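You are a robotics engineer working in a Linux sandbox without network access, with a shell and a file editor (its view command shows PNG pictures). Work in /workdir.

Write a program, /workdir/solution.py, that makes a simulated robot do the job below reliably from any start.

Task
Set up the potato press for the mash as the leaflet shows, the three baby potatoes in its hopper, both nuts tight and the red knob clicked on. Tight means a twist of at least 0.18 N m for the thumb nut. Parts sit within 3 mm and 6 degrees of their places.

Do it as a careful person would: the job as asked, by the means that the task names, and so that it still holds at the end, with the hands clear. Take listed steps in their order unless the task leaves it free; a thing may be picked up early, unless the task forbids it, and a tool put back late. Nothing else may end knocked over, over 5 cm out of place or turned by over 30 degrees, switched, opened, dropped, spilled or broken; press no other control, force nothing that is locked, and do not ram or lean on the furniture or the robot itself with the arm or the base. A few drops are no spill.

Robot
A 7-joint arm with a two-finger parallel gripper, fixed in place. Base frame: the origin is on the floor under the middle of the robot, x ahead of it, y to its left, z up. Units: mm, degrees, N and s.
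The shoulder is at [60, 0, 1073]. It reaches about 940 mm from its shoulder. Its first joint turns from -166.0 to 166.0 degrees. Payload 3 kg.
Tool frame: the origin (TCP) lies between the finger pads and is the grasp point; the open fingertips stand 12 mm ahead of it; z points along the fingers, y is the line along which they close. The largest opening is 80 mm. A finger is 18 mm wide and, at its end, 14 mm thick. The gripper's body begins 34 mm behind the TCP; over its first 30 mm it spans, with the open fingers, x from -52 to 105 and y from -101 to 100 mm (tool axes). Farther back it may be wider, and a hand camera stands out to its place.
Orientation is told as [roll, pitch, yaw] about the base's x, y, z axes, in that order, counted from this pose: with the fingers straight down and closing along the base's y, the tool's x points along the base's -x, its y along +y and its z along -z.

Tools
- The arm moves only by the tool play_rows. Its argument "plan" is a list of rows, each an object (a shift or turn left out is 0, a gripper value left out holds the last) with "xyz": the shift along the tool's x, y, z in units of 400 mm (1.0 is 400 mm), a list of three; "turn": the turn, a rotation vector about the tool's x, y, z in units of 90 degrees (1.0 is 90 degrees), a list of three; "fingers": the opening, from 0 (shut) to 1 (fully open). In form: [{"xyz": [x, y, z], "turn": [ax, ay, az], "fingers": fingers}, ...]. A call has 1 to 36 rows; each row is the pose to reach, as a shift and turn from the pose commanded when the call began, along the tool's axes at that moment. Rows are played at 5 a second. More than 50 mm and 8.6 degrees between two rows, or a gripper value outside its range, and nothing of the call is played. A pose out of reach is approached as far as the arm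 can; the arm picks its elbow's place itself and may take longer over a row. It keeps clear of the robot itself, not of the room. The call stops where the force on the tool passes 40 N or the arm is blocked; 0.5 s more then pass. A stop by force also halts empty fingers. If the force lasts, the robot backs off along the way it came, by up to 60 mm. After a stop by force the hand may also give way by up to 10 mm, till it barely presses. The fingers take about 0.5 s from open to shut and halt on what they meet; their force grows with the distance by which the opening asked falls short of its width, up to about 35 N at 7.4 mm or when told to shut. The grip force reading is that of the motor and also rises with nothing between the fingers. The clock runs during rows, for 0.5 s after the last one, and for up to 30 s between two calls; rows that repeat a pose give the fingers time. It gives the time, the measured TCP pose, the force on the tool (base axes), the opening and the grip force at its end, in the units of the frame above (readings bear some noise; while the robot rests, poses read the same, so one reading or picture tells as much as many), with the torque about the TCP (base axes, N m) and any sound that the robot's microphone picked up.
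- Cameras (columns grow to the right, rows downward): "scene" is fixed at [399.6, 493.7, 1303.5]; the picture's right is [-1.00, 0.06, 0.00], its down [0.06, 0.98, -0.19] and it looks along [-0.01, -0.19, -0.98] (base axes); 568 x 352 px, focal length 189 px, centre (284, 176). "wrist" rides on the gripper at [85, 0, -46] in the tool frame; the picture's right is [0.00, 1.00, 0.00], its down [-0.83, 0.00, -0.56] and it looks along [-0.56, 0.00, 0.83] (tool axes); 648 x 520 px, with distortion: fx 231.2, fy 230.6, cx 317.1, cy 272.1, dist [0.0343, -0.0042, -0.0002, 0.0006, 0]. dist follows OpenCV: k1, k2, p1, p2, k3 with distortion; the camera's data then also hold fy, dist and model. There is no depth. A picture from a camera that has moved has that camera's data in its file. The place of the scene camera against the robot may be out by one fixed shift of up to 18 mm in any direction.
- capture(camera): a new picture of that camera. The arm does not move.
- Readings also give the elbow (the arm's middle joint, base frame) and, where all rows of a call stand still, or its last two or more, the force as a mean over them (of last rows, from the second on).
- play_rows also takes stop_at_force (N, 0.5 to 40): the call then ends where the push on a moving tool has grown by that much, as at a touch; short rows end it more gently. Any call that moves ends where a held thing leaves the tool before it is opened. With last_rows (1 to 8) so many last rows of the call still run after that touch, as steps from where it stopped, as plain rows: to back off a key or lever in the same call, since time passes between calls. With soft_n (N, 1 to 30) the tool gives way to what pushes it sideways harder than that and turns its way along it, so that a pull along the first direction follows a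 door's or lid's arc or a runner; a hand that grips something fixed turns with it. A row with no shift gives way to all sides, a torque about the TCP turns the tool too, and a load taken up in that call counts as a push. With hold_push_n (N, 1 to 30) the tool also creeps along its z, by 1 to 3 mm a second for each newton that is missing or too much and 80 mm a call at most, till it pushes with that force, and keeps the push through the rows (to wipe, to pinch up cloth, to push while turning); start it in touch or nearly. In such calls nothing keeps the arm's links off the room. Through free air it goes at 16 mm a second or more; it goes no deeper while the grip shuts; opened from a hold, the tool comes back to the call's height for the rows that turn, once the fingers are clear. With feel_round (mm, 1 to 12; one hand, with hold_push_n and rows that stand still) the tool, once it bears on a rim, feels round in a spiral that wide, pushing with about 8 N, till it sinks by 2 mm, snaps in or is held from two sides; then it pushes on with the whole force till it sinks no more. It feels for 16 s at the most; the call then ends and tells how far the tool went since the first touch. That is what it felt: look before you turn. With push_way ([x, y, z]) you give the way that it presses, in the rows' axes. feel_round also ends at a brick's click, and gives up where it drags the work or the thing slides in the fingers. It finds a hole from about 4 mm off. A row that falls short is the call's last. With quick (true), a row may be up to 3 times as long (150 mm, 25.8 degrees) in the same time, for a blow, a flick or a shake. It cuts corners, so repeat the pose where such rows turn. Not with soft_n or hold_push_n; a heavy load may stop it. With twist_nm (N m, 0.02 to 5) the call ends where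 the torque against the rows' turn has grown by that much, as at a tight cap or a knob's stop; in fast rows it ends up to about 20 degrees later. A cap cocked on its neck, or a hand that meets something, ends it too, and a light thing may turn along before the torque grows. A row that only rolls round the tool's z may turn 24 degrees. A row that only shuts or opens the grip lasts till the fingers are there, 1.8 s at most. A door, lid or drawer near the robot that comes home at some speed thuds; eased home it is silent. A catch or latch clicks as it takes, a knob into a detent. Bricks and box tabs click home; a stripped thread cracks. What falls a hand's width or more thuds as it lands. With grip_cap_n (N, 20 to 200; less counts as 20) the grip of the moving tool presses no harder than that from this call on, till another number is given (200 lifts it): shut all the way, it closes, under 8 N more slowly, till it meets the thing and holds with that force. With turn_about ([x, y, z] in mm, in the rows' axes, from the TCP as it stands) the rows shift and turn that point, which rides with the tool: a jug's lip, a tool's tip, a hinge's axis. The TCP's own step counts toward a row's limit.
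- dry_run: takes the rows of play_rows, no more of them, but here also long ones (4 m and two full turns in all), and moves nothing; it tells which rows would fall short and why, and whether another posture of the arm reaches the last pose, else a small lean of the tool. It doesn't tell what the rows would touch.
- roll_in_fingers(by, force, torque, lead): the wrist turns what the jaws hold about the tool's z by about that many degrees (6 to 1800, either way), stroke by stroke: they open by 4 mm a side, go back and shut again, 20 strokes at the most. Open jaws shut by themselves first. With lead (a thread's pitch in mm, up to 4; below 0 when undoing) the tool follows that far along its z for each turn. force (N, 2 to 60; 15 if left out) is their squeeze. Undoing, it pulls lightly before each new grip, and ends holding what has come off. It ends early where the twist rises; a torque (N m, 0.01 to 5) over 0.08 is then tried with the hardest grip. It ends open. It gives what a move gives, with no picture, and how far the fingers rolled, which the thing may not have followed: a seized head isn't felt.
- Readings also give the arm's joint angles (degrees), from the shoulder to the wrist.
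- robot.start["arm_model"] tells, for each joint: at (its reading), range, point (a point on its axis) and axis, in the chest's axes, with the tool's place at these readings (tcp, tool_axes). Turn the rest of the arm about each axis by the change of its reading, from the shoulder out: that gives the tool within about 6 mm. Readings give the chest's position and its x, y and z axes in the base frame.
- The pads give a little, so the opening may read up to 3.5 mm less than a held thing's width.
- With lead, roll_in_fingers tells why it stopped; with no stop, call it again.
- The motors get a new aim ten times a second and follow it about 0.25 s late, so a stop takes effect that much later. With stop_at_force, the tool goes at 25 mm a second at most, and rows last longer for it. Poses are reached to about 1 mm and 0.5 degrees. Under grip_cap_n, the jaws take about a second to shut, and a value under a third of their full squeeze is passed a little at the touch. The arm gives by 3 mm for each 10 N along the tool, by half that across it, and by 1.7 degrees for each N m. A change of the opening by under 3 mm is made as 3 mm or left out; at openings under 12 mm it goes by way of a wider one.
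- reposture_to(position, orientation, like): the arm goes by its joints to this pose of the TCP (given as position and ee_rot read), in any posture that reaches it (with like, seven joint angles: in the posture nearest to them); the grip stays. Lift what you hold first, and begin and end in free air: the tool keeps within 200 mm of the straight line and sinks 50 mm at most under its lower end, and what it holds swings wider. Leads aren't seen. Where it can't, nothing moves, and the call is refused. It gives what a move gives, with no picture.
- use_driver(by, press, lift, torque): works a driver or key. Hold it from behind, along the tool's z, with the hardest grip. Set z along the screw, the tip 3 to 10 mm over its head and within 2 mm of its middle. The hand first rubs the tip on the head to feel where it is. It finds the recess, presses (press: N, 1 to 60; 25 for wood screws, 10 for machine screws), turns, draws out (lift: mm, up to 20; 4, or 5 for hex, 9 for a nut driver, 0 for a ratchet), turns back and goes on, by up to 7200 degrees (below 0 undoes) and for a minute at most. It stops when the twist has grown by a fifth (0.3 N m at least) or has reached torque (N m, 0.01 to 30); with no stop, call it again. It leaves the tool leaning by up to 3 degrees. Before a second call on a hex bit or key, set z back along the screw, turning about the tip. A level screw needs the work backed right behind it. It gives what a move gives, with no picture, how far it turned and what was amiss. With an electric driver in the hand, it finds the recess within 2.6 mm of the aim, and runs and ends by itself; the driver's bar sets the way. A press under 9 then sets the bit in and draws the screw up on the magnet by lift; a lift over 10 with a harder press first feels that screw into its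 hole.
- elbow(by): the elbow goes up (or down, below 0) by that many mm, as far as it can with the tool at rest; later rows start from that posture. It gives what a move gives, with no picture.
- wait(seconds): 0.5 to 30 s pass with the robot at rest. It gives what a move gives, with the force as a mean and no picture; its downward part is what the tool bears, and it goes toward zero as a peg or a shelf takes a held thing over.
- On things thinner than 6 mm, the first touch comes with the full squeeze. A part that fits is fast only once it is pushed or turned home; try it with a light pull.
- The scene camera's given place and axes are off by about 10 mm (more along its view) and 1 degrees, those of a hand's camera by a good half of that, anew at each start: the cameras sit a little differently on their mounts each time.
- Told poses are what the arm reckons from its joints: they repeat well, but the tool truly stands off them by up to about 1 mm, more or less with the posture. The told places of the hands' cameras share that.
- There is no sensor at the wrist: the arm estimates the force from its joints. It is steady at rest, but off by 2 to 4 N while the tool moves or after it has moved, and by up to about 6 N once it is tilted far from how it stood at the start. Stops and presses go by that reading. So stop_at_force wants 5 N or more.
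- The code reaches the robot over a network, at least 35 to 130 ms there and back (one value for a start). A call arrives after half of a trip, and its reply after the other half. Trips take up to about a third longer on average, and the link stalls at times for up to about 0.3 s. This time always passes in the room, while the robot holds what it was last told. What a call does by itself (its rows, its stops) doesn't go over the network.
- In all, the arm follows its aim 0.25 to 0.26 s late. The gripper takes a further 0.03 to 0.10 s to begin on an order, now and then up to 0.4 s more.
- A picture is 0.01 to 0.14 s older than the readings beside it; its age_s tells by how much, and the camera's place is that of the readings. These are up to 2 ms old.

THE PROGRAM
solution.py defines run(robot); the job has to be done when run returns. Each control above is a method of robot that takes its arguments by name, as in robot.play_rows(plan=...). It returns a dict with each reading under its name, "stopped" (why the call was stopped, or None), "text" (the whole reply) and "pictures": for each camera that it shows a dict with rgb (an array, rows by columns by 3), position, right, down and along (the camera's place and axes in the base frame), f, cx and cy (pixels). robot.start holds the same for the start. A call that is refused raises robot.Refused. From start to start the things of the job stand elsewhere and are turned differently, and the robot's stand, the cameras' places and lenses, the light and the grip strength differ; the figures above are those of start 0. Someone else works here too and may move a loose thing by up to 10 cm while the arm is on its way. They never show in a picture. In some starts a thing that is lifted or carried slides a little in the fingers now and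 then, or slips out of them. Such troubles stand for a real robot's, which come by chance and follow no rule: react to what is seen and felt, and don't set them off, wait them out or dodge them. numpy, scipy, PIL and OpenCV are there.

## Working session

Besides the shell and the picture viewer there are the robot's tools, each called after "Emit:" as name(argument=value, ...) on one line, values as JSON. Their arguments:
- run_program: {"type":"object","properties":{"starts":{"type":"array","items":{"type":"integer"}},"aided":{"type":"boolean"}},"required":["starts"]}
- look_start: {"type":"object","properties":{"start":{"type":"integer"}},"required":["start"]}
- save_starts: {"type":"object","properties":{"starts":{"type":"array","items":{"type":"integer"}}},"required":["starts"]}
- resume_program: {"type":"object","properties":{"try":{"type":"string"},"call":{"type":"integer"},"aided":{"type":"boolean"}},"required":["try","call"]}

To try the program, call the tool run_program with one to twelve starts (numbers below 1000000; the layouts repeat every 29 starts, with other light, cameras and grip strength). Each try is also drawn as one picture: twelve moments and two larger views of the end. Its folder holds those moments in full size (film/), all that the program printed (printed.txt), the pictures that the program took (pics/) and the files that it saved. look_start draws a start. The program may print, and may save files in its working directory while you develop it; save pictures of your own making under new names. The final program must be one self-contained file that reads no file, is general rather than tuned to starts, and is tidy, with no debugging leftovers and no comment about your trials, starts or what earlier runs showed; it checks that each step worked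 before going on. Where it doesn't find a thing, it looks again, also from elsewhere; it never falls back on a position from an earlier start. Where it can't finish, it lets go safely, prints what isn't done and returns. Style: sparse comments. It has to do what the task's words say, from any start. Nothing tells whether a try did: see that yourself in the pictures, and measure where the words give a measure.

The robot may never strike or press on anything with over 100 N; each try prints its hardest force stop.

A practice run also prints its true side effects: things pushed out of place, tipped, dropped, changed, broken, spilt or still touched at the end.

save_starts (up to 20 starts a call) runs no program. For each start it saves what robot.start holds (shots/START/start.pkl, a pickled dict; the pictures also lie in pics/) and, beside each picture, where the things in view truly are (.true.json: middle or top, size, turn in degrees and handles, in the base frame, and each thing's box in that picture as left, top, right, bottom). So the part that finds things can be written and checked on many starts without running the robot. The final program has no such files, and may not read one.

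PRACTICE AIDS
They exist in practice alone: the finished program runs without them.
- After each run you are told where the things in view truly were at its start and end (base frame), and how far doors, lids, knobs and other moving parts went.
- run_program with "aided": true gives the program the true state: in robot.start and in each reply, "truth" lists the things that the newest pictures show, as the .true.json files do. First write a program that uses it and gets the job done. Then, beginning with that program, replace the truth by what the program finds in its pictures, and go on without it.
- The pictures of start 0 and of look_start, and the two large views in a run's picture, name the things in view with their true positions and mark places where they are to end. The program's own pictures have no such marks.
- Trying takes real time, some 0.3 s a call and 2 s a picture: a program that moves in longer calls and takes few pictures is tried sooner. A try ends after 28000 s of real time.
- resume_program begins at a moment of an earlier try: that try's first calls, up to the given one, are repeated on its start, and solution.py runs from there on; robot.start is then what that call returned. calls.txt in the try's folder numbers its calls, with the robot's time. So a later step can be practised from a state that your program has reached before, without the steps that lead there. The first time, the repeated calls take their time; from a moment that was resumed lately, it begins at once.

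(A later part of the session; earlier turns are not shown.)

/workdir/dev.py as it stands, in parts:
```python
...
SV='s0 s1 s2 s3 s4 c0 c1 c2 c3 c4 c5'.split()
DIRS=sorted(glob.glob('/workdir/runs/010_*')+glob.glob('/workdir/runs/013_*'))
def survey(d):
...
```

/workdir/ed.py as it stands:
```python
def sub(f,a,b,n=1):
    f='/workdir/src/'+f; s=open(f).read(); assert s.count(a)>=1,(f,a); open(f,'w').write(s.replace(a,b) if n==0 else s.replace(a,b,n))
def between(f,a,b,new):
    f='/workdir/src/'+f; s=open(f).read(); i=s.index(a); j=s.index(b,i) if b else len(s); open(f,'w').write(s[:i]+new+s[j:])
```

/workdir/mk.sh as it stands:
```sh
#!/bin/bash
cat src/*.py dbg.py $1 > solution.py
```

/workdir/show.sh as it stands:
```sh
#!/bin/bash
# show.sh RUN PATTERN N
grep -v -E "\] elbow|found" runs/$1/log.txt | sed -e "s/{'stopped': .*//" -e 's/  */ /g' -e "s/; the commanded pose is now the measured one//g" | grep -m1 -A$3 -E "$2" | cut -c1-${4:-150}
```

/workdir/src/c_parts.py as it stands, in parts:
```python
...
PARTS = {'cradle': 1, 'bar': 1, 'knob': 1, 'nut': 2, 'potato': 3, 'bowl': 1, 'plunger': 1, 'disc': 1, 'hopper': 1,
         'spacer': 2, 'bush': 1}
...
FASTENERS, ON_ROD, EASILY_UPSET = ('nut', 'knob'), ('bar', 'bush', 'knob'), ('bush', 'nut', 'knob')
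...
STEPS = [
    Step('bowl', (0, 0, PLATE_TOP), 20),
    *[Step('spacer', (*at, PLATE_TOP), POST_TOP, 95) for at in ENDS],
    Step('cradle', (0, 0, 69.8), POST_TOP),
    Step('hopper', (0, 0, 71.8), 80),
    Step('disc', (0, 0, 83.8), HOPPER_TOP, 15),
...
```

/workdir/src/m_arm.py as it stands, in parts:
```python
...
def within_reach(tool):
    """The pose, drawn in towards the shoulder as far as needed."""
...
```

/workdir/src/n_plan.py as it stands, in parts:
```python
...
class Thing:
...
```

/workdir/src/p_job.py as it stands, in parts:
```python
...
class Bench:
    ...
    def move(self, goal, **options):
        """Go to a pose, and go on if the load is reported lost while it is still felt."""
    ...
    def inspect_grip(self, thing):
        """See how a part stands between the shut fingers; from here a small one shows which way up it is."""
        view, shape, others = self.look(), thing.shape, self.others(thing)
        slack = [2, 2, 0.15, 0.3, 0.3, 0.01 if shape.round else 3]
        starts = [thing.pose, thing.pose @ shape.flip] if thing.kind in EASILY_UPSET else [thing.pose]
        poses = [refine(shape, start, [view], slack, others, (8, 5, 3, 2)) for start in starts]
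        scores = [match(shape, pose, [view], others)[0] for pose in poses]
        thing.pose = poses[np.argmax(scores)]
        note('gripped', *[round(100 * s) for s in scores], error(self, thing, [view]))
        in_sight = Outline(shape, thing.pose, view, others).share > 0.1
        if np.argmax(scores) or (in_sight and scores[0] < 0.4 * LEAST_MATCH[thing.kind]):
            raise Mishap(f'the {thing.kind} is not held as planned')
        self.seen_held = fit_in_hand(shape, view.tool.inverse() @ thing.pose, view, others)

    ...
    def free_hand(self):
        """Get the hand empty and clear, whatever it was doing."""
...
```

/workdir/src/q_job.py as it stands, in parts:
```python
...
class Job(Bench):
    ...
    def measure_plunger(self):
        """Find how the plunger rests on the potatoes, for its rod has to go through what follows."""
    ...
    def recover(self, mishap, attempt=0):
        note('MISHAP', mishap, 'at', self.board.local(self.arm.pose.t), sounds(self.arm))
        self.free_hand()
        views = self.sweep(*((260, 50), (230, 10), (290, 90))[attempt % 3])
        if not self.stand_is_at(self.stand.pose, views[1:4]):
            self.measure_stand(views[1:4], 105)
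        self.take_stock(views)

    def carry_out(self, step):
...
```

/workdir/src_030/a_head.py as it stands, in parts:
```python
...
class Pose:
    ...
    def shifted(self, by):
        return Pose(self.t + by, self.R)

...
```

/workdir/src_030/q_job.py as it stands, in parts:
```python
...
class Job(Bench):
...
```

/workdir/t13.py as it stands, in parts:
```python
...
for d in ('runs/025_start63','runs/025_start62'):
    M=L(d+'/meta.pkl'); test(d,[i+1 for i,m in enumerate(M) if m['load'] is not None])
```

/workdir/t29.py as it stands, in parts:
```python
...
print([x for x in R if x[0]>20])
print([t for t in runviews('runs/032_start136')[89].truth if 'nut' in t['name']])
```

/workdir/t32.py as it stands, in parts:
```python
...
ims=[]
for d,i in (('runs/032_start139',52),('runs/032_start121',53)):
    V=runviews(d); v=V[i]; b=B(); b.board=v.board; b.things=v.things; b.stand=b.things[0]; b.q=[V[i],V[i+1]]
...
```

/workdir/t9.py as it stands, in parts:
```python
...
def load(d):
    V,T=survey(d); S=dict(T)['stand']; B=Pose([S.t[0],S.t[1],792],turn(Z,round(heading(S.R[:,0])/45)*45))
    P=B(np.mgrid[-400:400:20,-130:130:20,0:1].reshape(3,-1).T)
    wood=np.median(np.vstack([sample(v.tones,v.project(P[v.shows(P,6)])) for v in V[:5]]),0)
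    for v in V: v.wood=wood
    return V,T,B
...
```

```bash
cd /workdir && cat > x6.py <<'E'


def restore(job, d, i):
    M = pickle.load(open('/workdir/runs/' + d + '/meta.pkl', 'rb')); m = M[i - 1]
    job.mount, job.wood, job.board = Pose(*M[-1]['mount']), M[-1]['wood'], Pose(*m['board'])
    job.things = [Thing(k, Pose(*p), s) for k, p, s in m['things']]
    job.stand = job.things[0]


def run(robot):
    job = Job(robot); t = robot.start['time_s']
    kinds = [s.kind for s in STEPS]
    try:
        if abs(t - 445.9) < 1:
            restore(job, '032_start139', 52)
            job.measure_plunger()
            for k in ('bar', 'bush', 'knob'):
                job.carry_out(STEPS[kinds.index(k)])
        else:
            restore(job, '032_start136', 77)
            job.recover('resumed')
            job.things.remove(max([t for t in job.things if t.kind == 'nut'], key=lambda t: t.pose.t[0]))
            PARTS['nut'] = 1
            job.carry_out(STEPS[kinds.index('nut')])
    except Mishap as m:
        print('stopped', m)
        job.free_hand()
    job.arm.move(within_reach(job.arm.pose.shifted(60 * Z)))
E
./mk.sh x6.py
```

```text
(no output)
```

Emit:
resume_program(try="032_start139", call=282, aided=true)

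```text
start 139: the program ran to its end; ended at 590 s after 78 calls; force stops 0; side effects: none; picture: runs/033_start139/film.png
truly, at the start (base frame, mm): catch bowl middle [184.0, 802.0, 812.0], turned 32.0 degrees; black spacer middle [419.0, 282.0, 820.0], turned 137.0 degrees; black spacer middle [480.0, 248.0, 820.0], turned 168.0 degrees; hopper cradle middle [628.0, 324.0, 797.0], turned -45.0 degrees; steel hopper middle [334.0, 610.0, 829.0], turned -45.0 degrees; ricing disc middle [64.0, 650.0, 804.0], turned -70.0 degrees; boiled baby potato middle [166.0, 527.0, 806.0], turned -47.0 degrees; boiled baby potato middle [250.0, 534.0, 806.0], turned 23.0 degrees; boiled baby potato middle [246.0, 471.0, 806.0], turned 92.0 degrees; plunger middle [692.0, 175.0, 838.0], turned -45.0 degrees; cross bar middle [545.0, 255.0, 798.0], turned -45.0 degrees; guide bush middle [448.0, 214.0, 801.0], turned -47.0 degrees; thumb nut middle [577.0, 127.0, 799.0], turned -45.0 degrees; thumb nut middle [702.0, 47.0, 787.0], turned 60.0 degrees; palm knob middle [800.0, 133.0, 793.0], turned -61.0 degrees; press stand middle [423.0, 423.0, 881.0], turned -45.0 degrees
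truly, at the end (base frame, mm): catch bowl middle [424.0, 422.0, 829.0], turned -39.0 degrees; black spacer middle [369.0, 476.0, 834.0], turned 162.0 degrees; black spacer middle [476.0, 369.0, 834.0], turned 171.0 degrees; hopper cradle middle [423.0, 422.0, 867.0], turned -45.0 degrees; steel hopper middle [422.0, 422.0, 901.0], turned -50.0 degrees; plunger middle [424.0, 425.0, 956.0], turned -11.0 degrees; cross bar middle [423.0, 423.0, 955.0], turned -45.0 degrees; guide bush middle [424.0, 424.0, 961.0], turned -40.0 degrees; palm knob middle [427.0, 427.0, 1005.0], turned -27.0 degrees; press stand middle [423.0, 423.0, 881.0], turned -45.0 degrees; long pastry board middle [423.0, 423.0, 786.0], turned -45.0 degrees; measuring jug middle [692.0, 503.0, 833.0], turned -20.0 degrees; press leaflet middle [468.0, 802.0, 913.0], turned -43.0 degrees
```

Emit:
resume_program(try="032_start136", call=377, aided=true)

```text
start 136: the program ran to its end; ended at 1147 s after 229 calls; force stops 0; side effects: none; picture: runs/034_start136/film.png
truly, at the start (base frame, mm): catch bowl middle [238.0, 740.0, 815.0], turned -59.0 degrees; black spacer middle [499.0, 218.0, 820.0], turned -40.0 degrees; black spacer middle [453.0, 231.0, 820.0], turned 52.0 degrees; hopper cradle middle [663.0, 288.0, 797.0], turned -45.0 degrees; steel hopper middle [370.0, 575.0, 829.0], turned -45.0 degrees; ricing disc middle [120.0, 585.0, 804.0], turned -55.0 degrees; boiled baby potato middle [201.0, 491.0, 806.0], turned -47.0 degrees; boiled baby potato middle [286.0, 499.0, 806.0], turned 23.0 degrees; boiled baby potato middle [282.0, 436.0, 806.0], turned 92.0 degrees; plunger middle [727.0, 140.0, 838.0], turned -45.0 degrees; cross bar middle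 [581.0, 220.0, 798.0], turned -45.0 degrees; guide bush middle [728.0, -1.0, 790.0], turned -166.0 degrees; thumb nut middle [612.0, 92.0, 799.0], turned -45.0 degrees; thumb nut middle [655.0, 49.0, 799.0], turned -45.0 degrees; palm knob middle [800.0, 84.0, 793.0], turned 47.0 degrees; press stand middle [458.0, 387.0, 881.0], turned -45.0 degrees
truly, at the end (base frame, mm): catch bowl middle [458.0, 388.0, 829.0], turned -90.0 degrees; black spacer middle [512.0, 333.0, 834.0], turned 13.0 degrees; black spacer middle [405.0, 440.0, 834.0], turned 75.0 degrees; hopper cradle middle [459.0, 387.0, 867.0], turned -45.0 degrees; steel hopper middle [459.0, 387.0, 901.0], turned -51.0 degrees; plunger middle [458.0, 388.0, 956.0], turned -20.0 degrees; cross bar middle [458.0, 387.0, 955.0], turned -45.0 degrees; guide bush middle [459.0, 388.0, 960.0], turned -161.0 degrees; thumb nut middle [664.0, 134.0, 799.0], turned 77.0 degrees; thumb nut middle [512.0, 333.0, 968.0], turned 20.0 degrees; palm knob middle [800.0, 84.0, 793.0], turned 47.0 degrees; press stand middle [458.0, 387.0, 881.0], turned -45.0 degrees; long pastry board middle [458.0, 388.0, 786.0], turned -45.0 degrees; measuring jug middle [728.0, 468.0, 833.0], turned -20.0 degrees
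```

```bash
cd /workdir && ./show.sh 033_start139 "plunger" 60 140 | grep -v -E "relook|closed|in hand"; echo; grep -v elbow runs/034_start136/log.txt | sed -e "s/{'stopped': .*//" -e 's/  */ /g' | cut -c1-150 | head -90
```

```text
[2] plunger 64 40 [-10.7 57.6 188.8] 37.7 ERR [-1.2 -1.5 -1.2] t37
[2] ===== bar t 451.1
[3] follow 43 [0. 0. 0.] -0.0 ERR [-1.1 -0.3 -1. ] t0
[3] pick [205.3 -32.1 5.7] lean 0.0 cost 0.1
[5] gripped 64 ERR [-0. -1.5 -0.6] t0
[6] down 0.3 
[6] down -0.5 
[8] seat 67 [ 0.8 -0.4 -0.2] 0.4 true [ 0.6 1. -0.9] t2
[10] plunger 49 40 [ -0.9 9.8 206.3] 5.9 ERR [-1.2 -0.3 2.6] t6
[10] ===== bush t 504.4
[10] pick [ 165.2 -130.1 9.2] lean 0.0 cost 0.5
[12] gripped 74 21 ERR [-0.5 -0.4 -1.3] t0
[13] down 0.7 
[13] down 0.0 
[15] seat 76 [0.5 0.7 0. ] 0.0 true [-1.1 0. 0.3] t1
[15] ===== knob t 543.1
[17] plunger 55 8 [ 0.1 2. 207.5] 1.3 ERR [-0.6 -0.3 1.6] t1
[17] pick [472.3 62.1 1.2] lean 0.0 cost 0.0
[19] gripped 77 15 ERR [-0.7 -0.3 -1.1] t0
[20] knob touch 201.1
[20] knob 10 199.2 41.0 [-1.3 -0.3 7.5] None
[20] knob 15 197.9 41.0 [-0.9 -1. 13.8] None
[20] knob 20 196.3 snap 41.0 [-1.1 0. 19.2] None
[21] seat 79 [1.1 1.8 0.4] 1.0 true [0.8 0.1 2.6] t4

[0] MISHAP resumed at [-369.6 -50.8 260.1] 
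[5] gone nut
[5] found nut 44 [358.5 -85.3 7. ] 0.0 ERR [-0.1 -0.8 -0.9] t180
[5] ===== nut t 621.9
[6] follow 50 [0. 0. 0.] 0.0 ERR [ 0. -0.6 -1. ] t0
[6] pick [358.5 -85.3 7. ] lean 0.0 cost 0.0
[7] relook 44 [-1.2 -1.7 0. ] ERR [ 1.1 0.9 -0.9] t180
[7] MISHAP the hand met something on its way to the nut at [358.1 -86.9 25.5] 
[12] ===== nut t 654.2
[13] follow 53 [ 0.2 -0.2 -0. ] 0.6 ERR [ 0. -1.3 -1. ] t0
[13] pick [358.5 -85.2 7. ] lean 0.0 cost 0.0
[14] relook 41 [-0.9 -3.3 0. ] ERR [ 0.7 2.5 -0.9] t180
[14] closed 25.8 31.1 [-0.2 0.3 -0.5]
[15] gripped 22 26 ERR [ 0.5 0.1 -0.9] t180
[15] MISHAP the nut is not held as planned at [359.8 -88.1 16.5] 
[20] ===== nut t 691.7
[21] follow 52 [-0.1 0.1 -0. ] -1.6 ERR [-0. -1.7 -1. ] t0
[22] relook 37 [-0.1 -0.2 0.4] ERR [ 0.8 -1.3 -0.7] t180
[22] MISHAP the hand met something on its way to the nut at [357.6 -86.5 27.7] 
[27] ===== nut t 758.2
[28] follow 50 [-0.1 -0.1 -0. ] 0.7 ERR [ 0.1 -1.6 -1. ] t0
[29] relook 59 [-0.1 0.3 0.3] ERR [ 0.6 -1.7 -0.9] t180
[29] MISHAP the hand met something on its way to the nut at [358.6 -82.3 28.1] 
[34] ===== nut t 805.5
[35] follow 50 [ 0.1 0.1 -0. ] -0.5 ERR [-0.1 -1.6 -1. ] t0
[36] relook 59 [ 0.1 -0. -0.1] ERR [ 0.5 -1.2 0.1] t180
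[36] MISHAP the hand met something on its way to the nut at [358.1 -85.2 28.4] 
[41] ===== nut t 864.5
[42] follow 49 [-0.1 0. -0. ] 1.1 ERR [ 0.1 -1.6 -1. ] t0
[43] relook 63 [-0.3 -0. 0.4] ERR [ 0.9 -1.6 -1.1] t180
[43] closed 25.8 31.0 [-0.8 0.9 0.8]
[44] gripped 66 62 ERR [ 0. -1.3 -1.1] t179
[44] parking nut [335.6 -25.2 25.3] 105.0 lean 29.9
[45] in hand 44 [45] 45 [45] 44 [45] [0.1 0.3 0.3] [-0. 0.1 0. ] 25.8 [45] ERR [ 0.5 -1.3 0.8] t107
[45] down -0.0 
[50] gone nut
[50] found nut 68 [ 390.9 -106.7 7. ] 0.0 ERR [ 0. -0.7 -0.8] t0
[50] pick [ 390.9 -106.7 7. ] lean 0.0 cost 0.0
[51] relook 71 [-0.1 -0.3 -0. ] ERR [ 0.1 -0.4 -0.8] t0
[51] closed 26.2 31.3 [0.7 0.4 1.2]
[52] gripped 54 14 ERR [ 0.1 -1.3 -0.8] t0
[53] in hand 51 [53] 51 [53] 52 [53] [ 0.1 -0.5 0.2] [0.1 0.1 0. ] 26.2 [53] ERR [-0.2 -0.1 0.9] t0
[53] nut touch 177.1 [-0.7 -0.3 -0.4]
[53] felt [-0.2 -0.4 -2.5] stopped in row 5: it sank and bears again, or is held from two sides; 
[53] nut felt 174.6
[53] nut turned 174.0 26.2
[53] nut pulled [0. 0. 0.] [-2.1 -0.9 -0.5]
[53] rolled 171.9 720.0 None 
[53] rolled 168.9 720.0 None 
[53] rolled 167.7 530.0 the twist at the wrist rose to the torque asked for 
[53] tighten -1 [19. 36. 31. 40. 40. 31.] 
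[54] seat 62 [-0.5 -0.3 -0.2] 0.1 true [-0.9 -1.8 -0.9] t0
```

```bash
cd /workdir && python - <<'E'
from ed import *
sub('p_job.py',"if thing.kind in EASILY_UPSET else [thing.pose]","if thing.kind in EASILY_UPSET and thing.tilt < 6 else [thing.pose]")
E
./mk.sh
```

```text
(no output)
```

Emit:
run_program(starts=[121,135,139,151,152,153,154,155,156,157,158,159], aided=true)

```text
start 121: the program ran to its end; ended at 1082 s after 519 calls; force stops 0; side effects: none; picture: runs/035_start121/film.png
truly, at the start (base frame, mm): catch bowl middle [144.0, 827.0, 815.0], turned 36.0 degrees; black spacer middle [309.0, 367.0, 820.0], turned 66.0 degrees; black spacer middle [346.0, 334.0, 820.0], turned 4.0 degrees; hopper cradle middle [557.0, 395.0, 797.0], turned -45.0 degrees; steel hopper middle [264.0, 681.0, 829.0], turned -45.0 degrees; ricing disc middle [16.0, 693.0, 804.0], turned 35.0 degrees; boiled baby potato middle [95.0, 598.0, 806.0], turned -47.0 degrees; boiled baby potato middle [180.0, 605.0, 806.0], turned 23.0 degrees; boiled baby potato middle [176.0, 542.0, 806.0], turned 92.0 degrees; plunger middle [621.0, 246.0, 838.0], turned -45.0 degrees; cross bar middle [474.0, 326.0, 798.0], turned -45.0 degrees; guide bush middle [462.0, 243.0, 801.0], turned -45.0 degrees; thumb nut middle [555.0, 86.0, 790.0], turned -152.0 degrees; thumb nut middle [673.0, 141.0, 787.0], turned -163.0 degrees; palm knob middle [689.0, 315.0, 805.0], turned -45.0 degrees; press stand middle [352.0, 494.0, 881.0], turned -45.0 degrees
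truly, at the end (base frame, mm): catch bowl middle [352.0, 494.0, 829.0], turned 21.0 degrees; black spacer middle [406.0, 439.0, 834.0], turned 67.0 degrees; hopper cradle middle [352.0, 494.0, 867.0], turned -45.0 degrees; steel hopper middle [353.0, 494.0, 901.0], turned -51.0 degrees; plunger middle [353.0, 494.0, 956.0], turned -9.0 degrees; cross bar middle [352.0, 493.0, 955.0], turned -45.0 degrees; guide bush middle [352.0, 494.0, 960.0], turned -29.0 degrees; thumb nut middle [299.0, 547.0, 968.0], turned -156.0 degrees; thumb nut middle [406.0, 439.0, 968.0], turned -97.0 degrees; palm knob middle [353.0, 494.0, 1005.0], turned 21.0 degrees; press stand middle [352.0, 493.0, 881.0], turned -45.0 degrees; long pastry board middle [352.0, 494.0, 786.0], turned -45.0 degrees; measuring jug middle [622.0, 574.0, 833.0], turned -20.0 degrees

start 135: the program ran to its end; ended at 1057 s after 503 calls; force stops 0; side effects: none; picture: runs/035_start135/film.png
truly, at the start (base frame, mm): catch bowl middle [201.0, 768.0, 815.0], turned -75.0 degrees; black spacer middle [400.0, 300.0, 820.0], turned 52.0 degrees; black spacer middle [490.0, 214.0, 820.0], turned -45.0 degrees; hopper cradle middle [628.0, 324.0, 797.0], turned -45.0 degrees; steel hopper middle [334.0, 610.0, 829.0], turned -45.0 degrees; ricing disc middle [112.0, 621.0, 804.0], turned -45.0 degrees; boiled baby potato middle [166.0, 527.0, 806.0], turned -47.0 degrees; boiled baby potato middle [250.0, 534.0, 806.0], turned 23.0 degrees; boiled baby potato middle [246.0, 471.0, 806.0], turned 92.0 degrees; plunger middle [692.0, 175.0, 838.0], turned -45.0 degrees; cross bar middle [545.0, 255.0, 798.0], turned -45.0 degrees; guide bush middle [532.0, 172.0, 801.0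], turned -45.0 degrees; thumb nut middle [750.0, 91.0, 787.0], turned 78.0 degrees; thumb nut middle [687.0, 47.0, 787.0], turned 140.0 degrees; palm knob middle [760.0, 244.0, 805.0], turned -45.0 degrees; press stand middle [423.0, 423.0, 881.0], turned -45.0 degrees
truly, at the end (base frame, mm): catch bowl middle [424.0, 423.0, 829.0], turned -108.0 degrees; black spacer middle [369.0, 476.0, 834.0], turned 57.0 degrees; black spacer middle [476.0, 369.0, 834.0], turned -30.0 degrees; hopper cradle middle [424.0, 423.0, 867.0], turned -45.0 degrees; steel hopper middle [424.0, 423.0, 901.0], turned -50.0 degrees; plunger middle [424.0, 423.0, 956.0], turned -10.0 degrees; cross bar middle [423.0, 423.0, 955.0], turned -45.0 degrees; guide bush middle [423.0, 423.0, 960.0], turned -15.0 degrees; thumb nut middle [477.0, 369.0, 968.0], turned 147.0 degrees; thumb nut middle [369.0, 476.0, 968.0], turned 150.0 degrees; palm knob middle [424.0, 423.0, 1005.0], turned 10.0 degrees; press stand middle [423.0, 423.0, 881.0], turned -45.0 degrees; long pastry board middle [423.0, 423.0, 786.0], turned -45.0 degrees; measuring jug middle [692.0, 503.0, 833.0], turned -20.0 degrees

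start 139: the program ran to its end; ended at 1049 s after 480 calls; force stops 0; side effects: none; picture: runs/035_start139/film.png
truly, at the start (base frame, mm): catch bowl middle [184.0, 802.0, 812.0], turned 32.0 degrees; black spacer middle [419.0, 282.0, 820.0], turned 137.0 degrees; black spacer middle [480.0, 248.0, 820.0], turned 168.0 degrees; hopper cradle middle [628.0, 324.0, 797.0], turned -45.0 degrees; steel hopper middle [334.0, 610.0, 829.0], turned -45.0 degrees; ricing disc middle [64.0, 650.0, 804.0], turned -70.0 degrees; boiled baby potato middle [166.0, 527.0, 806.0], turned -47.0 degrees; boiled baby potato middle [250.0, 534.0, 806.0], turned 23.0 degrees; boiled baby potato middle [246.0, 471.0, 806.0], turned 92.0 degrees; plunger middle [692.0, 175.0, 838.0], turned -45.0 degrees; cross bar middle [545.0, 255.0, 798.0], turned -45.0 degrees; guide bush middle [448.0, 214.0, 801.0], turned -47.0 degrees; thumb nut middle [577.0, 127.0, 799.0], turned -45.0 degrees; thumb nut middle [702.0, 47.0, 787.0], turned 60.0 degrees; palm knob middle [800.0, 133.0, 793.0], turned -61.0 degrees; press stand middle [423.0, 423.0, 881.0], turned -45.0 degrees
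truly, at the end (base frame, mm): catch bowl middle [424.0, 423.0, 829.0], turned -35.0 degrees; black spacer middle [477.0, 369.0, 834.0], turned 131.0 degrees; black spacer middle [369.0, 477.0, 834.0], turned -174.0 degrees; hopper cradle middle [424.0, 422.0, 867.0], turned -45.0 degrees; steel hopper middle [424.0, 423.0, 901.0], turned -51.0 degrees; plunger middle [424.0, 423.0, 956.0], turned -11.0 degrees; cross bar middle [423.0, 423.0, 955.0], turned -45.0 degrees; guide bush middle [424.0, 423.0, 960.0], turned -36.0 degrees; thumb nut middle [370.0, 477.0, 968.0], turned 20.0 degrees; thumb nut middle [477.0, 369.0, 968.0], turned 128.0 degrees; palm knob middle [424.0, 423.0, 1005.0], turned -26.0 degrees; press stand middle [423.0, 423.0, 881.0], turned -45.0 degrees; long pastry board middle [423.0, 423.0, 786.0], turned -45.0 degrees; measuring jug middle [692.0, 503.0, 833.0], turned -20.0 degrees

start 151: the program ran to its end; ended at 1060 s after 517 calls; force stops 0; side effects: none; picture: runs/035_start151/film.png
truly, at the start (base frame, mm): catch bowl middle [225.0, 713.0, 815.0], turned -45.0 degrees; black spacer middle [400.0, 311.0, 820.0], turned 87.0 degrees; black spacer middle [703.0, 75.0, 808.0], turned -151.0 degrees; hopper cradle middle [628.0, 324.0, 797.0], turned -45.0 degrees; steel hopper middle [334.0, 610.0, 829.0], turned -45.0 degrees; ricing disc middle [71.0, 655.0, 804.0], turned 91.0 degrees; boiled baby potato middle [166.0, 527.0, 806.0], turned -47.0 degrees; boiled baby potato middle [250.0, 534.0, 806.0], turned 23.0 degrees; boiled baby potato middle [246.0, 471.0, 806.0], turned 92.0 degrees; plunger middle [692.0, 175.0, 838.0], turned -45.0 degrees; cross bar middle [545.0, 255.0,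 798.0], turned -45.0 degrees; guide bush middle [646.0, 23.0, 790.0], turned -155.0 degrees; thumb nut middle [577.0, 127.0, 799.0], turned -45.0 degrees; thumb nut middle [619.0, 85.0, 799.0], turned -45.0 degrees; palm knob middle [771.0, 121.0, 793.0], turned 130.0 degrees; press stand middle [423.0, 423.0, 881.0], turned -45.0 degrees
truly, at the end (base frame, mm): catch bowl middle [424.0, 423.0, 829.0], turned -62.0 degrees; black spacer middle [476.0, 369.0, 834.0], turned -114.0 degrees; hopper cradle middle [424.0, 422.0, 867.0], turned -45.0 degrees; steel hopper middle [424.0, 423.0, 901.0], turned -51.0 degrees; plunger middle [423.0, 423.0, 956.0], turned -11.0 degrees; cross bar middle [423.0, 423.0, 955.0], turned -45.0 degrees; guide bush middle [423.0, 423.0, 960.0], turned 89.0 degrees; thumb nut middle [369.0, 476.0, 968.0], turned 31.0 degrees; thumb nut middle [476.0, 369.0, 968.0], turned 15.0 degrees; palm knob middle [423.0, 423.0, 1005.0], turned -126.0 degrees; press stand middle [423.0, 423.0, 881.0], turned -45.0 degrees; long pastry board middle [423.0, 423.0, 786.0], turned -45.0 degrees; measuring jug middle [692.0, 503.0, 833.0], turned -20.0 degrees; press leaflet middle [485.0, 792.0, 913.0], turned -39.0 degrees

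start 152: the program ran to its end; ended at 1038 s after 513 calls; force stops 0; side effects: none; picture: runs/035_start152/film.png
truly, at the start (base frame, mm): catch bowl middle [331.0, 748.0, 815.0], turned -45.0 degrees; black spacer middle [527.0, 291.0, 820.0], turned 62.0 degrees; black spacer middle [477.0, 334.0, 820.0], turned 130.0 degrees; hopper cradle middle [734.0, 359.0, 797.0], turned -45.0 degrees; steel hopper middle [441.0, 646.0, 829.0], turned -45.0 degrees; ricing disc middle [192.0, 695.0, 804.0], turned -25.0 degrees; boiled baby potato middle [272.0, 562.0, 806.0], turned -47.0 degrees; boiled baby potato middle [356.0, 569.0, 806.0], turned 23.0 degrees; boiled baby potato middle [352.0, 506.0, 806.0], turned 92.0 degrees; plunger middle [798.0, 211.0, 838.0], turned -45.0 degrees; cross bar middle [651.0, 291.0, 798.0], turned -45.0 degrees; guide bush middle [639.0, 207.0, 801.0], turned -45.0 degrees; thumb nut middle [745.0, 62.0, 787.0], turned 180.0 degrees; palm knob middle [866.0, 279.0, 805.0], turned -45.0 degrees; press stand middle [529.0, 458.0, 881.0], turned -45.0 degrees; long pastry board middle [529.0, 458.0, 786.0], turned -45.0 degrees
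truly, at the end (base frame, mm): catch bowl middle [529.0, 459.0, 829.0], turned -68.0 degrees; black spacer middle [583.0, 403.0, 834.0], turned 71.0 degrees; black spacer middle [475.0, 512.0, 834.0], turned 143.0 degrees; hopper cradle middle [529.0, 458.0, 867.0], turned -45.0 degrees; steel hopper middle [529.0, 458.0, 901.0], turned -41.0 degrees; plunger middle [529.0, 458.0, 956.0], turned -20.0 degrees; cross bar middle [529.0, 458.0, 955.0], turned -45.0 degrees; guide bush middle [529.0, 458.0, 960.0], turned -31.0 degrees; thumb nut middle [582.0, 404.0, 968.0], turned 149.0 degrees; thumb nut middle [475.0, 512.0, 968.0], turned -42.0 degrees; palm knob middle [529.0, 458.0, 1005.0], turned -20.0 degrees; press stand middle [529.0, 458.0, 881.0], turned -45.0 degrees; long pastry board middle [529.0, 458.0, 786.0], turned -45.0 degrees; measuring jug middle [799.0, 539.0, 833.0], turned -20.0 degrees

start 153: the program ran to its end; ended at 1091 s after 479 calls; force stops 0; side effects: none; picture: runs/035_start153/film.png
truly, at the start (base frame, mm): catch bowl middle [225.0, 783.0, 815.0], turned -45.0 degrees; black spacer middle [384.0, 351.0, 820.0], turned 131.0 degrees; black spacer middle [447.0, 272.0, 820.0], turned 150.0 degrees; hopper cradle middle [628.0, 395.0, 797.0], turned -45.0 degrees; steel hopper middle [334.0, 681.0, 829.0], turned -45.0 degrees; ricing disc middle [112.0, 692.0, 804.0], turned -45.0 degrees; boiled baby potato middle [166.0, 598.0, 806.0], turned -47.0 degrees; boiled baby potato middle [250.0, 605.0, 806.0], turned 23.0 degrees; boiled baby potato middle [246.0, 542.0, 806.0], turned 92.0 degrees; plunger middle [692.0, 246.0, 838.0], turned -45.0 degrees; cross bar middle [545.0, 326.0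, 798.0], turned -45.0 degrees; guide bush middle [443.0, 335.0, 801.0], turned 125.0 degrees; thumb nut middle [577.0, 198.0, 799.0], turned -45.0 degrees; thumb nut middle [669.0, 112.0, 787.0], turned -64.0 degrees; palm knob middle [760.0, 315.0, 805.0], turned -45.0 degrees
truly, at the end (base frame, mm): catch bowl middle [422.0, 494.0, 829.0], turned -63.0 degrees; black spacer middle [477.0, 439.0, 834.0], turned 166.0 degrees; hopper cradle middle [422.0, 493.0, 867.0], turned -46.0 degrees; steel hopper middle [423.0, 494.0, 901.0], turned -50.0 degrees; plunger middle [423.0, 494.0, 956.0], turned -19.0 degrees; cross bar middle [422.0, 493.0, 955.0], turned -45.0 degrees; guide bush middle [423.0, 494.0, 960.0], turned 61.0 degrees; thumb nut middle [476.0, 439.0, 968.0], turned -6.0 degrees; thumb nut middle [369.0, 547.0, 968.0], turned -57.0 degrees; palm knob middle [423.0, 494.0, 1005.0], turned 11.0 degrees; press stand middle [422.0, 493.0, 881.0], turned -45.0 degrees; long pastry board middle [423.0, 493.0, 786.0], turned -45.0 degrees; measuring jug middle [692.0, 574.0, 833.0], turned -20.0 degrees

start 154: the program ran to its end; ended at 1018 s after 479 calls; force stops 0; side effects: none; picture: runs/035_start154/film.png
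truly, at the start (base frame, mm): catch bowl middle [232.0, 714.0, 815.0], turned -130.0 degrees; black spacer middle [506.0, 223.0, 820.0], turned 58.0 degrees; black spacer middle [439.0, 251.0, 820.0], turned 167.0 degrees; hopper cradle middle [663.0, 288.0, 797.0], turned -45.0 degrees; steel hopper middle [370.0, 575.0, 829.0], turned -45.0 degrees; ricing disc middle [124.0, 629.0, 804.0], turned 71.0 degrees; boiled baby potato middle [201.0, 491.0, 806.0], turned -47.0 degrees; boiled baby potato middle [286.0, 499.0, 806.0], turned 23.0 degrees; boiled baby potato middle [282.0, 436.0, 806.0], turned 92.0 degrees; plunger middle [727.0, 140.0, 838.0], turned -45.0 degrees; cross bar middle [581.0, 220.0, 798.0], turned -45.0 degrees; guide bush middle [568.0, 136.0, 801.0], turned -45.0 degrees; thumb nut middle [699.0, -30.0, 787.0], turned 136.0 degrees; thumb nut middle [750.0, 28.0, 787.0], turned 12.0 degrees; palm knob middle [814.0, 93.0, 793.0], turned -48.0 degrees; press stand middle [458.0, 387.0, 881.0], turned -45.0 degrees
truly, at the end (base frame, mm): catch bowl middle [458.0, 388.0, 829.0], turned -157.0 degrees; black spacer middle [512.0, 334.0, 834.0], turned 71.0 degrees; black spacer middle [404.0, 441.0, 834.0], turned -180.0 degrees; hopper cradle middle [459.0, 388.0, 867.0], turned -45.0 degrees; steel hopper middle [459.0, 387.0, 901.0], turned -49.0 degrees; plunger middle [460.0, 387.0, 956.0], turned -21.0 degrees; cross bar middle [458.0, 387.0, 955.0], turned -45.0 degrees; guide bush middle [459.0, 387.0, 960.0], turned -30.0 degrees; thumb nut middle [512.0, 333.0, 968.0], turned -164.0 degrees; thumb nut middle [405.0, 441.0, 968.0], turned 47.0 degrees; palm knob middle [459.0, 387.0, 1005.0], turned 47.0 degrees; press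 stand middle [458.0, 387.0, 881.0], turned -45.0 degrees; long pastry board middle [458.0, 388.0, 786.0], turned -45.0 degrees; measuring jug middle [728.0, 468.0, 833.0], turned -20.0 degrees

start 155: the program ran to its end; ended at 1070 s after 497 calls; force stops 0; side effects: none; picture: runs/035_start155/film.png
truly, at the start (base frame, mm): catch bowl middle [225.0, 783.0, 815.0], turned -45.0 degrees; black spacer middle [432.0, 322.0, 820.0], turned -36.0 degrees; black spacer middle [490.0, 285.0, 820.0], turned -45.0 degrees; hopper cradle middle [628.0, 395.0, 797.0], turned -45.0 degrees; steel hopper middle [334.0, 681.0, 829.0], turned -45.0 degrees; ricing disc middle [93.0, 710.0, 804.0], turned 147.0 degrees; boiled baby potato middle [166.0, 598.0, 806.0], turned -47.0 degrees; boiled baby potato middle [250.0, 605.0, 806.0], turned 23.0 degrees; boiled baby potato middle [246.0, 542.0, 806.0], turned 92.0 degrees; plunger middle [692.0, 246.0, 838.0], turned -45.0 degrees; cross bar middle [545.0, 326.0, 798.0], turned -45.0 degrees; guide bush middle [380.0, 345.0, 801.0], turned -123.0 degrees; thumb nut middle [710.0, 120.0, 787.0], turned 70.0 degrees; thumb nut middle [811.0, 223.0, 787.0], turned 29.0 degrees; palm knob middle [760.0, 315.0, 805.0], turned -45.0 degrees; press stand middle [423.0, 494.0, 881.0], turned -45.0 degrees
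truly, at the end (base frame, mm): catch bowl middle [423.0, 495.0, 829.0], turned -63.0 degrees; black spacer middle [477.0, 439.0, 834.0], turned -30.0 degrees; hopper cradle middle [423.0, 493.0, 867.0], turned -45.0 degrees; steel hopper middle [424.0, 493.0, 901.0], turned -50.0 degrees; plunger middle [423.0, 494.0, 956.0], turned -20.0 degrees; cross bar middle [423.0, 493.0, 955.0], turned -45.0 degrees; guide bush middle [423.0, 494.0, 960.0], turned -137.0 degrees; thumb nut middle [476.0, 439.0, 968.0], turned 130.0 degrees; thumb nut middle [369.0, 547.0, 968.0], turned 104.0 degrees; palm knob middle [423.0, 494.0, 1005.0], turned 10.0 degrees; press stand middle [423.0, 493.0, 881.0], turned -45.0 degrees; long pastry board middle [423.0, 494.0, 786.0], turned -45.0 degrees; measuring jug middle [692.0, 574.0, 833.0], turned -20.0 degrees

start 156: the program ran to its end; ended at 1077 s after 508 calls; force stops 0; side effects: none; picture: runs/035_start156/film.png
truly, at the start (base frame, mm): catch bowl middle [225.0, 642.0, 815.0], turned -45.0 degrees; black spacer middle [406.0, 173.0, 820.0], turned 104.0 degrees; black spacer middle [402.0, 227.0, 820.0], turned -19.0 degrees; hopper cradle middle [628.0, 253.0, 797.0], turned -45.0 degrees; steel hopper middle [334.0, 540.0, 829.0], turned -45.0 degrees; ricing disc middle [112.0, 550.0, 804.0], turned -45.0 degrees; boiled baby potato middle [166.0, 456.0, 806.0], turned -47.0 degrees; boiled baby potato middle [250.0, 463.0, 806.0], turned 23.0 degrees; boiled baby potato middle [246.0, 400.0, 806.0], turned 92.0 degrees; plunger middle [692.0, 105.0, 838.0], turned -45.0 degrees; cross bar middle [545.0, 185.0, 798.0], turned -45.0 degrees; guide bush middle [766.0, 30.0,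 790.0], turned 134.0 degrees; thumb nut middle [639.0, -40.0, 790.0], turned -126.0 degrees; thumb nut middle [707.0, 1.0, 787.0], turned -100.0 degrees; palm knob middle [760.0, 173.0, 805.0], turned -45.0 degrees
truly, at the end (base frame, mm): catch bowl middle [422.0, 353.0, 829.0], turned -59.0 degrees; black spacer middle [369.0, 406.0, 834.0], turned 134.0 degrees; black spacer middle [474.0, 297.0, 834.0], turned -16.0 degrees; hopper cradle middle [422.0, 353.0, 867.0], turned -46.0 degrees; steel hopper middle [421.0, 352.0, 901.0], turned -50.0 degrees; plunger middle [422.0, 352.0, 956.0], turned -12.0 degrees; cross bar middle [421.0, 352.0, 955.0], turned -46.0 degrees; guide bush middle [421.0, 351.0, 960.0], turned 169.0 degrees; thumb nut middle [368.0, 406.0, 968.0], turned -9.0 degrees; thumb nut middle [475.0, 297.0, 968.0], turned -122.0 degrees; palm knob middle [422.0, 352.0, 1005.0], turned 9.0 degrees; press stand middle [421.0, 352.0, 881.0], turned -46.0 degrees; long pastry board middle [423.0, 352.0, 786.0], turned -45.0 degrees; measuring jug middle [692.0, 433.0, 833.0], turned -20.0 degrees

start 157: the program ran to its end; ended at 1089 s after 511 calls; force stops 0; side effects: none; picture: runs/035_start157/film.png
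truly, at the start (base frame, mm): catch bowl middle [296.0, 783.0, 815.0], turned -45.0 degrees; black spacer middle [450.0, 366.0, 820.0], turned 6.0 degrees; black spacer middle [520.0, 299.0, 820.0], turned 149.0 degrees; hopper cradle middle [699.0, 395.0, 797.0], turned -45.0 degrees; steel hopper middle [405.0, 681.0, 829.0], turned -45.0 degrees; ricing disc middle [144.0, 684.0, 804.0], turned -128.0 degrees; boiled baby potato middle [237.0, 598.0, 806.0], turned -47.0 degrees; boiled baby potato middle [321.0, 605.0, 806.0], turned 23.0 degrees; boiled baby potato middle [317.0, 542.0, 806.0], turned 92.0 degrees; plunger middle [762.0, 246.0, 838.0], turned -45.0 degrees; cross bar middle [616.0, 326.0, 798.0], turned -45.0 degrees; guide bush middle [603.0, 243.0, 801.0], turned -45.0 degrees; thumb nut middle [873.0, 227.0, 787.0], turned -107.0 degrees; thumb nut middle [757.0, 98.0, 787.0], turned 150.0 degrees; palm knob middle [797.0, 146.0, 793.0], turned 128.0 degrees; press stand middle [494.0, 494.0, 881.0], turned -45.0 degrees
truly, at the end (base frame, mm): catch bowl middle [494.0, 493.0, 829.0], turned -59.0 degrees; black spacer middle [548.0, 439.0, 834.0], turned 0.0 degrees; hopper cradle middle [494.0, 493.0, 867.0], turned -46.0 degrees; steel hopper middle [494.0, 493.0, 901.0], turned -41.0 degrees; plunger middle [494.0, 494.0, 956.0], turned -10.0 degrees; cross bar middle [494.0, 493.0, 955.0], turned -45.0 degrees; guide bush middle [494.0, 493.0, 960.0], turned 90.0 degrees; thumb nut middle [440.0, 547.0, 968.0], turned -33.0 degrees; thumb nut middle [547.0, 439.0, 968.0], turned -147.0 degrees; palm knob middle [494.0, 494.0, 1005.0], turned 122.0 degrees; press stand middle [494.0, 493.0, 881.0], turned -45.0 degrees; long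 pastry board middle [494.0, 494.0, 786.0], turned -45.0 degrees; measuring jug middle [763.0, 574.0, 833.0], turned -20.0 degrees; press leaflet middle [561.0, 850.0, 913.0], turned -53.0 degrees

start 158: the program ran to its end; ended at 1013 s after 474 calls; force stops 0; side effects: none; picture: runs/035_start158/film.png
truly, at the start (base frame, mm): catch bowl middle [243.0, 783.0, 813.0], turned -145.0 degrees; black spacer middle [484.0, 233.0, 820.0], turned -122.0 degrees; black spacer middle [456.0, 285.0, 820.0], turned 12.0 degrees; hopper cradle middle [699.0, 324.0, 797.0], turned -45.0 degrees; steel hopper middle [405.0, 610.0, 829.0], turned -45.0 degrees; ricing disc middle [182.0, 621.0, 804.0], turned -45.0 degrees; boiled baby potato middle [237.0, 527.0, 806.0], turned -47.0 degrees; boiled baby potato middle [321.0, 534.0, 806.0], turned 23.0 degrees; boiled baby potato middle [317.0, 471.0, 806.0], turned 92.0 degrees; plunger middle [778.0, 37.0, 826.0], turned 60.0 degrees; cross bar middle [616.0, 255.0, 798.0], turned -45.0 degrees; guide bush middle [603.0, 172.0, 801.0], turned -45.0 degrees; thumb nut middle [843.0, 99.0, 787.0], turned 168.0 degrees; thumb nut middle [690.0, 85.0, 799.0], turned -45.0 degrees; palm knob middle [831.0, 244.0, 805.0], turned -45.0 degrees; press stand middle [494.0, 423.0, 881.0], turned -45.0 degrees
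truly, at the end (base frame, mm): catch bowl middle [494.0, 422.0, 829.0], turned 139.0 degrees; black spacer middle [440.0, 476.0, 834.0], turned -100.0 degrees; black spacer middle [547.0, 368.0, 834.0], turned 16.0 degrees; hopper cradle middle [494.0, 423.0, 867.0], turned -45.0 degrees; steel hopper middle [493.0, 423.0, 901.0], turned -50.0 degrees; plunger middle [493.0, 422.0, 956.0], turned 96.0 degrees; cross bar middle [493.0, 422.0, 955.0], turned -45.0 degrees; guide bush middle [493.0, 422.0, 960.0], turned -30.0 degrees; thumb nut middle [440.0, 476.0, 968.0], turned -114.0 degrees; thumb nut middle [547.0, 368.0, 968.0], turned 15.0 degrees; palm knob middle [492.0, 421.0, 1005.0], turned 0.0 degrees; press stand middle [493.0, 422.0, 881.0], turned -45.0 degrees; long pastry board middle [494.0, 423.0, 786.0], turned -45.0 degrees; measuring jug middle [763.0, 503.0, 833.0], turned -20.0 degrees

start 159: the program ran to its end; ended at 698 s after 271 calls; force stops 1, the hardest at 40 N; side effects: none; picture: runs/035_start159/film.png
truly, at the start (base frame, mm): catch bowl middle [198.0, 739.0, 815.0], turned -45.0 degrees; black spacer middle [415.0, 272.0, 820.0], turned -9.0 degrees; black spacer middle [568.0, 434.0, 820.0], turned 118.0 degrees; hopper cradle middle [628.0, 324.0, 797.0], turned -45.0 degrees; steel hopper middle [334.0, 610.0, 829.0], turned -45.0 degrees; ricing disc middle [83.0, 648.0, 804.0], turned -175.0 degrees; boiled baby potato middle [166.0, 527.0, 806.0], turned -47.0 degrees; boiled baby potato middle [250.0, 534.0, 806.0], turned 23.0 degrees; boiled baby potato middle [246.0, 471.0, 806.0], turned 92.0 degrees; plunger middle [691.0, 176.0, 838.0], turned -45.0 degrees; cross bar middle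 [545.0, 255.0, 798.0], turned -45.0 degrees; guide bush middle [756.0, 83.0, 790.0], turned 68.0 degrees; thumb nut middle [638.0, 21.0, 787.0], turned 24.0 degrees; thumb nut middle [701.0, 55.0, 787.0], turned -88.0 degrees; palm knob middle [760.0, 244.0, 805.0], turned -45.0 degrees; press stand middle [423.0, 423.0, 881.0], turned -45.0 degrees
truly, at the end (base frame, mm): catch bowl middle [422.0, 424.0, 829.0], turned -80.0 degrees; black spacer middle [477.0, 369.0, 834.0], turned -42.0 degrees; black spacer middle [477.0, 369.0, 890.0], turned 109.0 degrees; hopper cradle middle [628.0, 324.0, 797.0], turned -45.0 degrees; steel hopper middle [334.0, 610.0, 829.0], turned -45.0 degrees; ricing disc middle [83.0, 648.0, 804.0], turned -175.0 degrees; boiled baby potato middle [166.0, 527.0, 806.0], turned -47.0 degrees; boiled baby potato middle [250.0, 534.0, 806.0], turned 23.0 degrees; boiled baby potato middle [246.0, 471.0, 806.0], turned 92.0 degrees; plunger middle [691.0, 176.0, 838.0], turned -45.0 degrees; cross bar middle [545.0, 255.0, 798.0], turned -45.0 degrees; palm knob middle [760.0, 244.0, 805.0], turned -45.0 degrees; press leaflet middle [434.0, 814.0, 913.0], turned -47.0 degrees
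Stopped, as the spacer could not be fitted. Not done: spacer, cradle, hopper, disc, potato, potato, potato, plunger, bar, bush, nut, nut, knob
```

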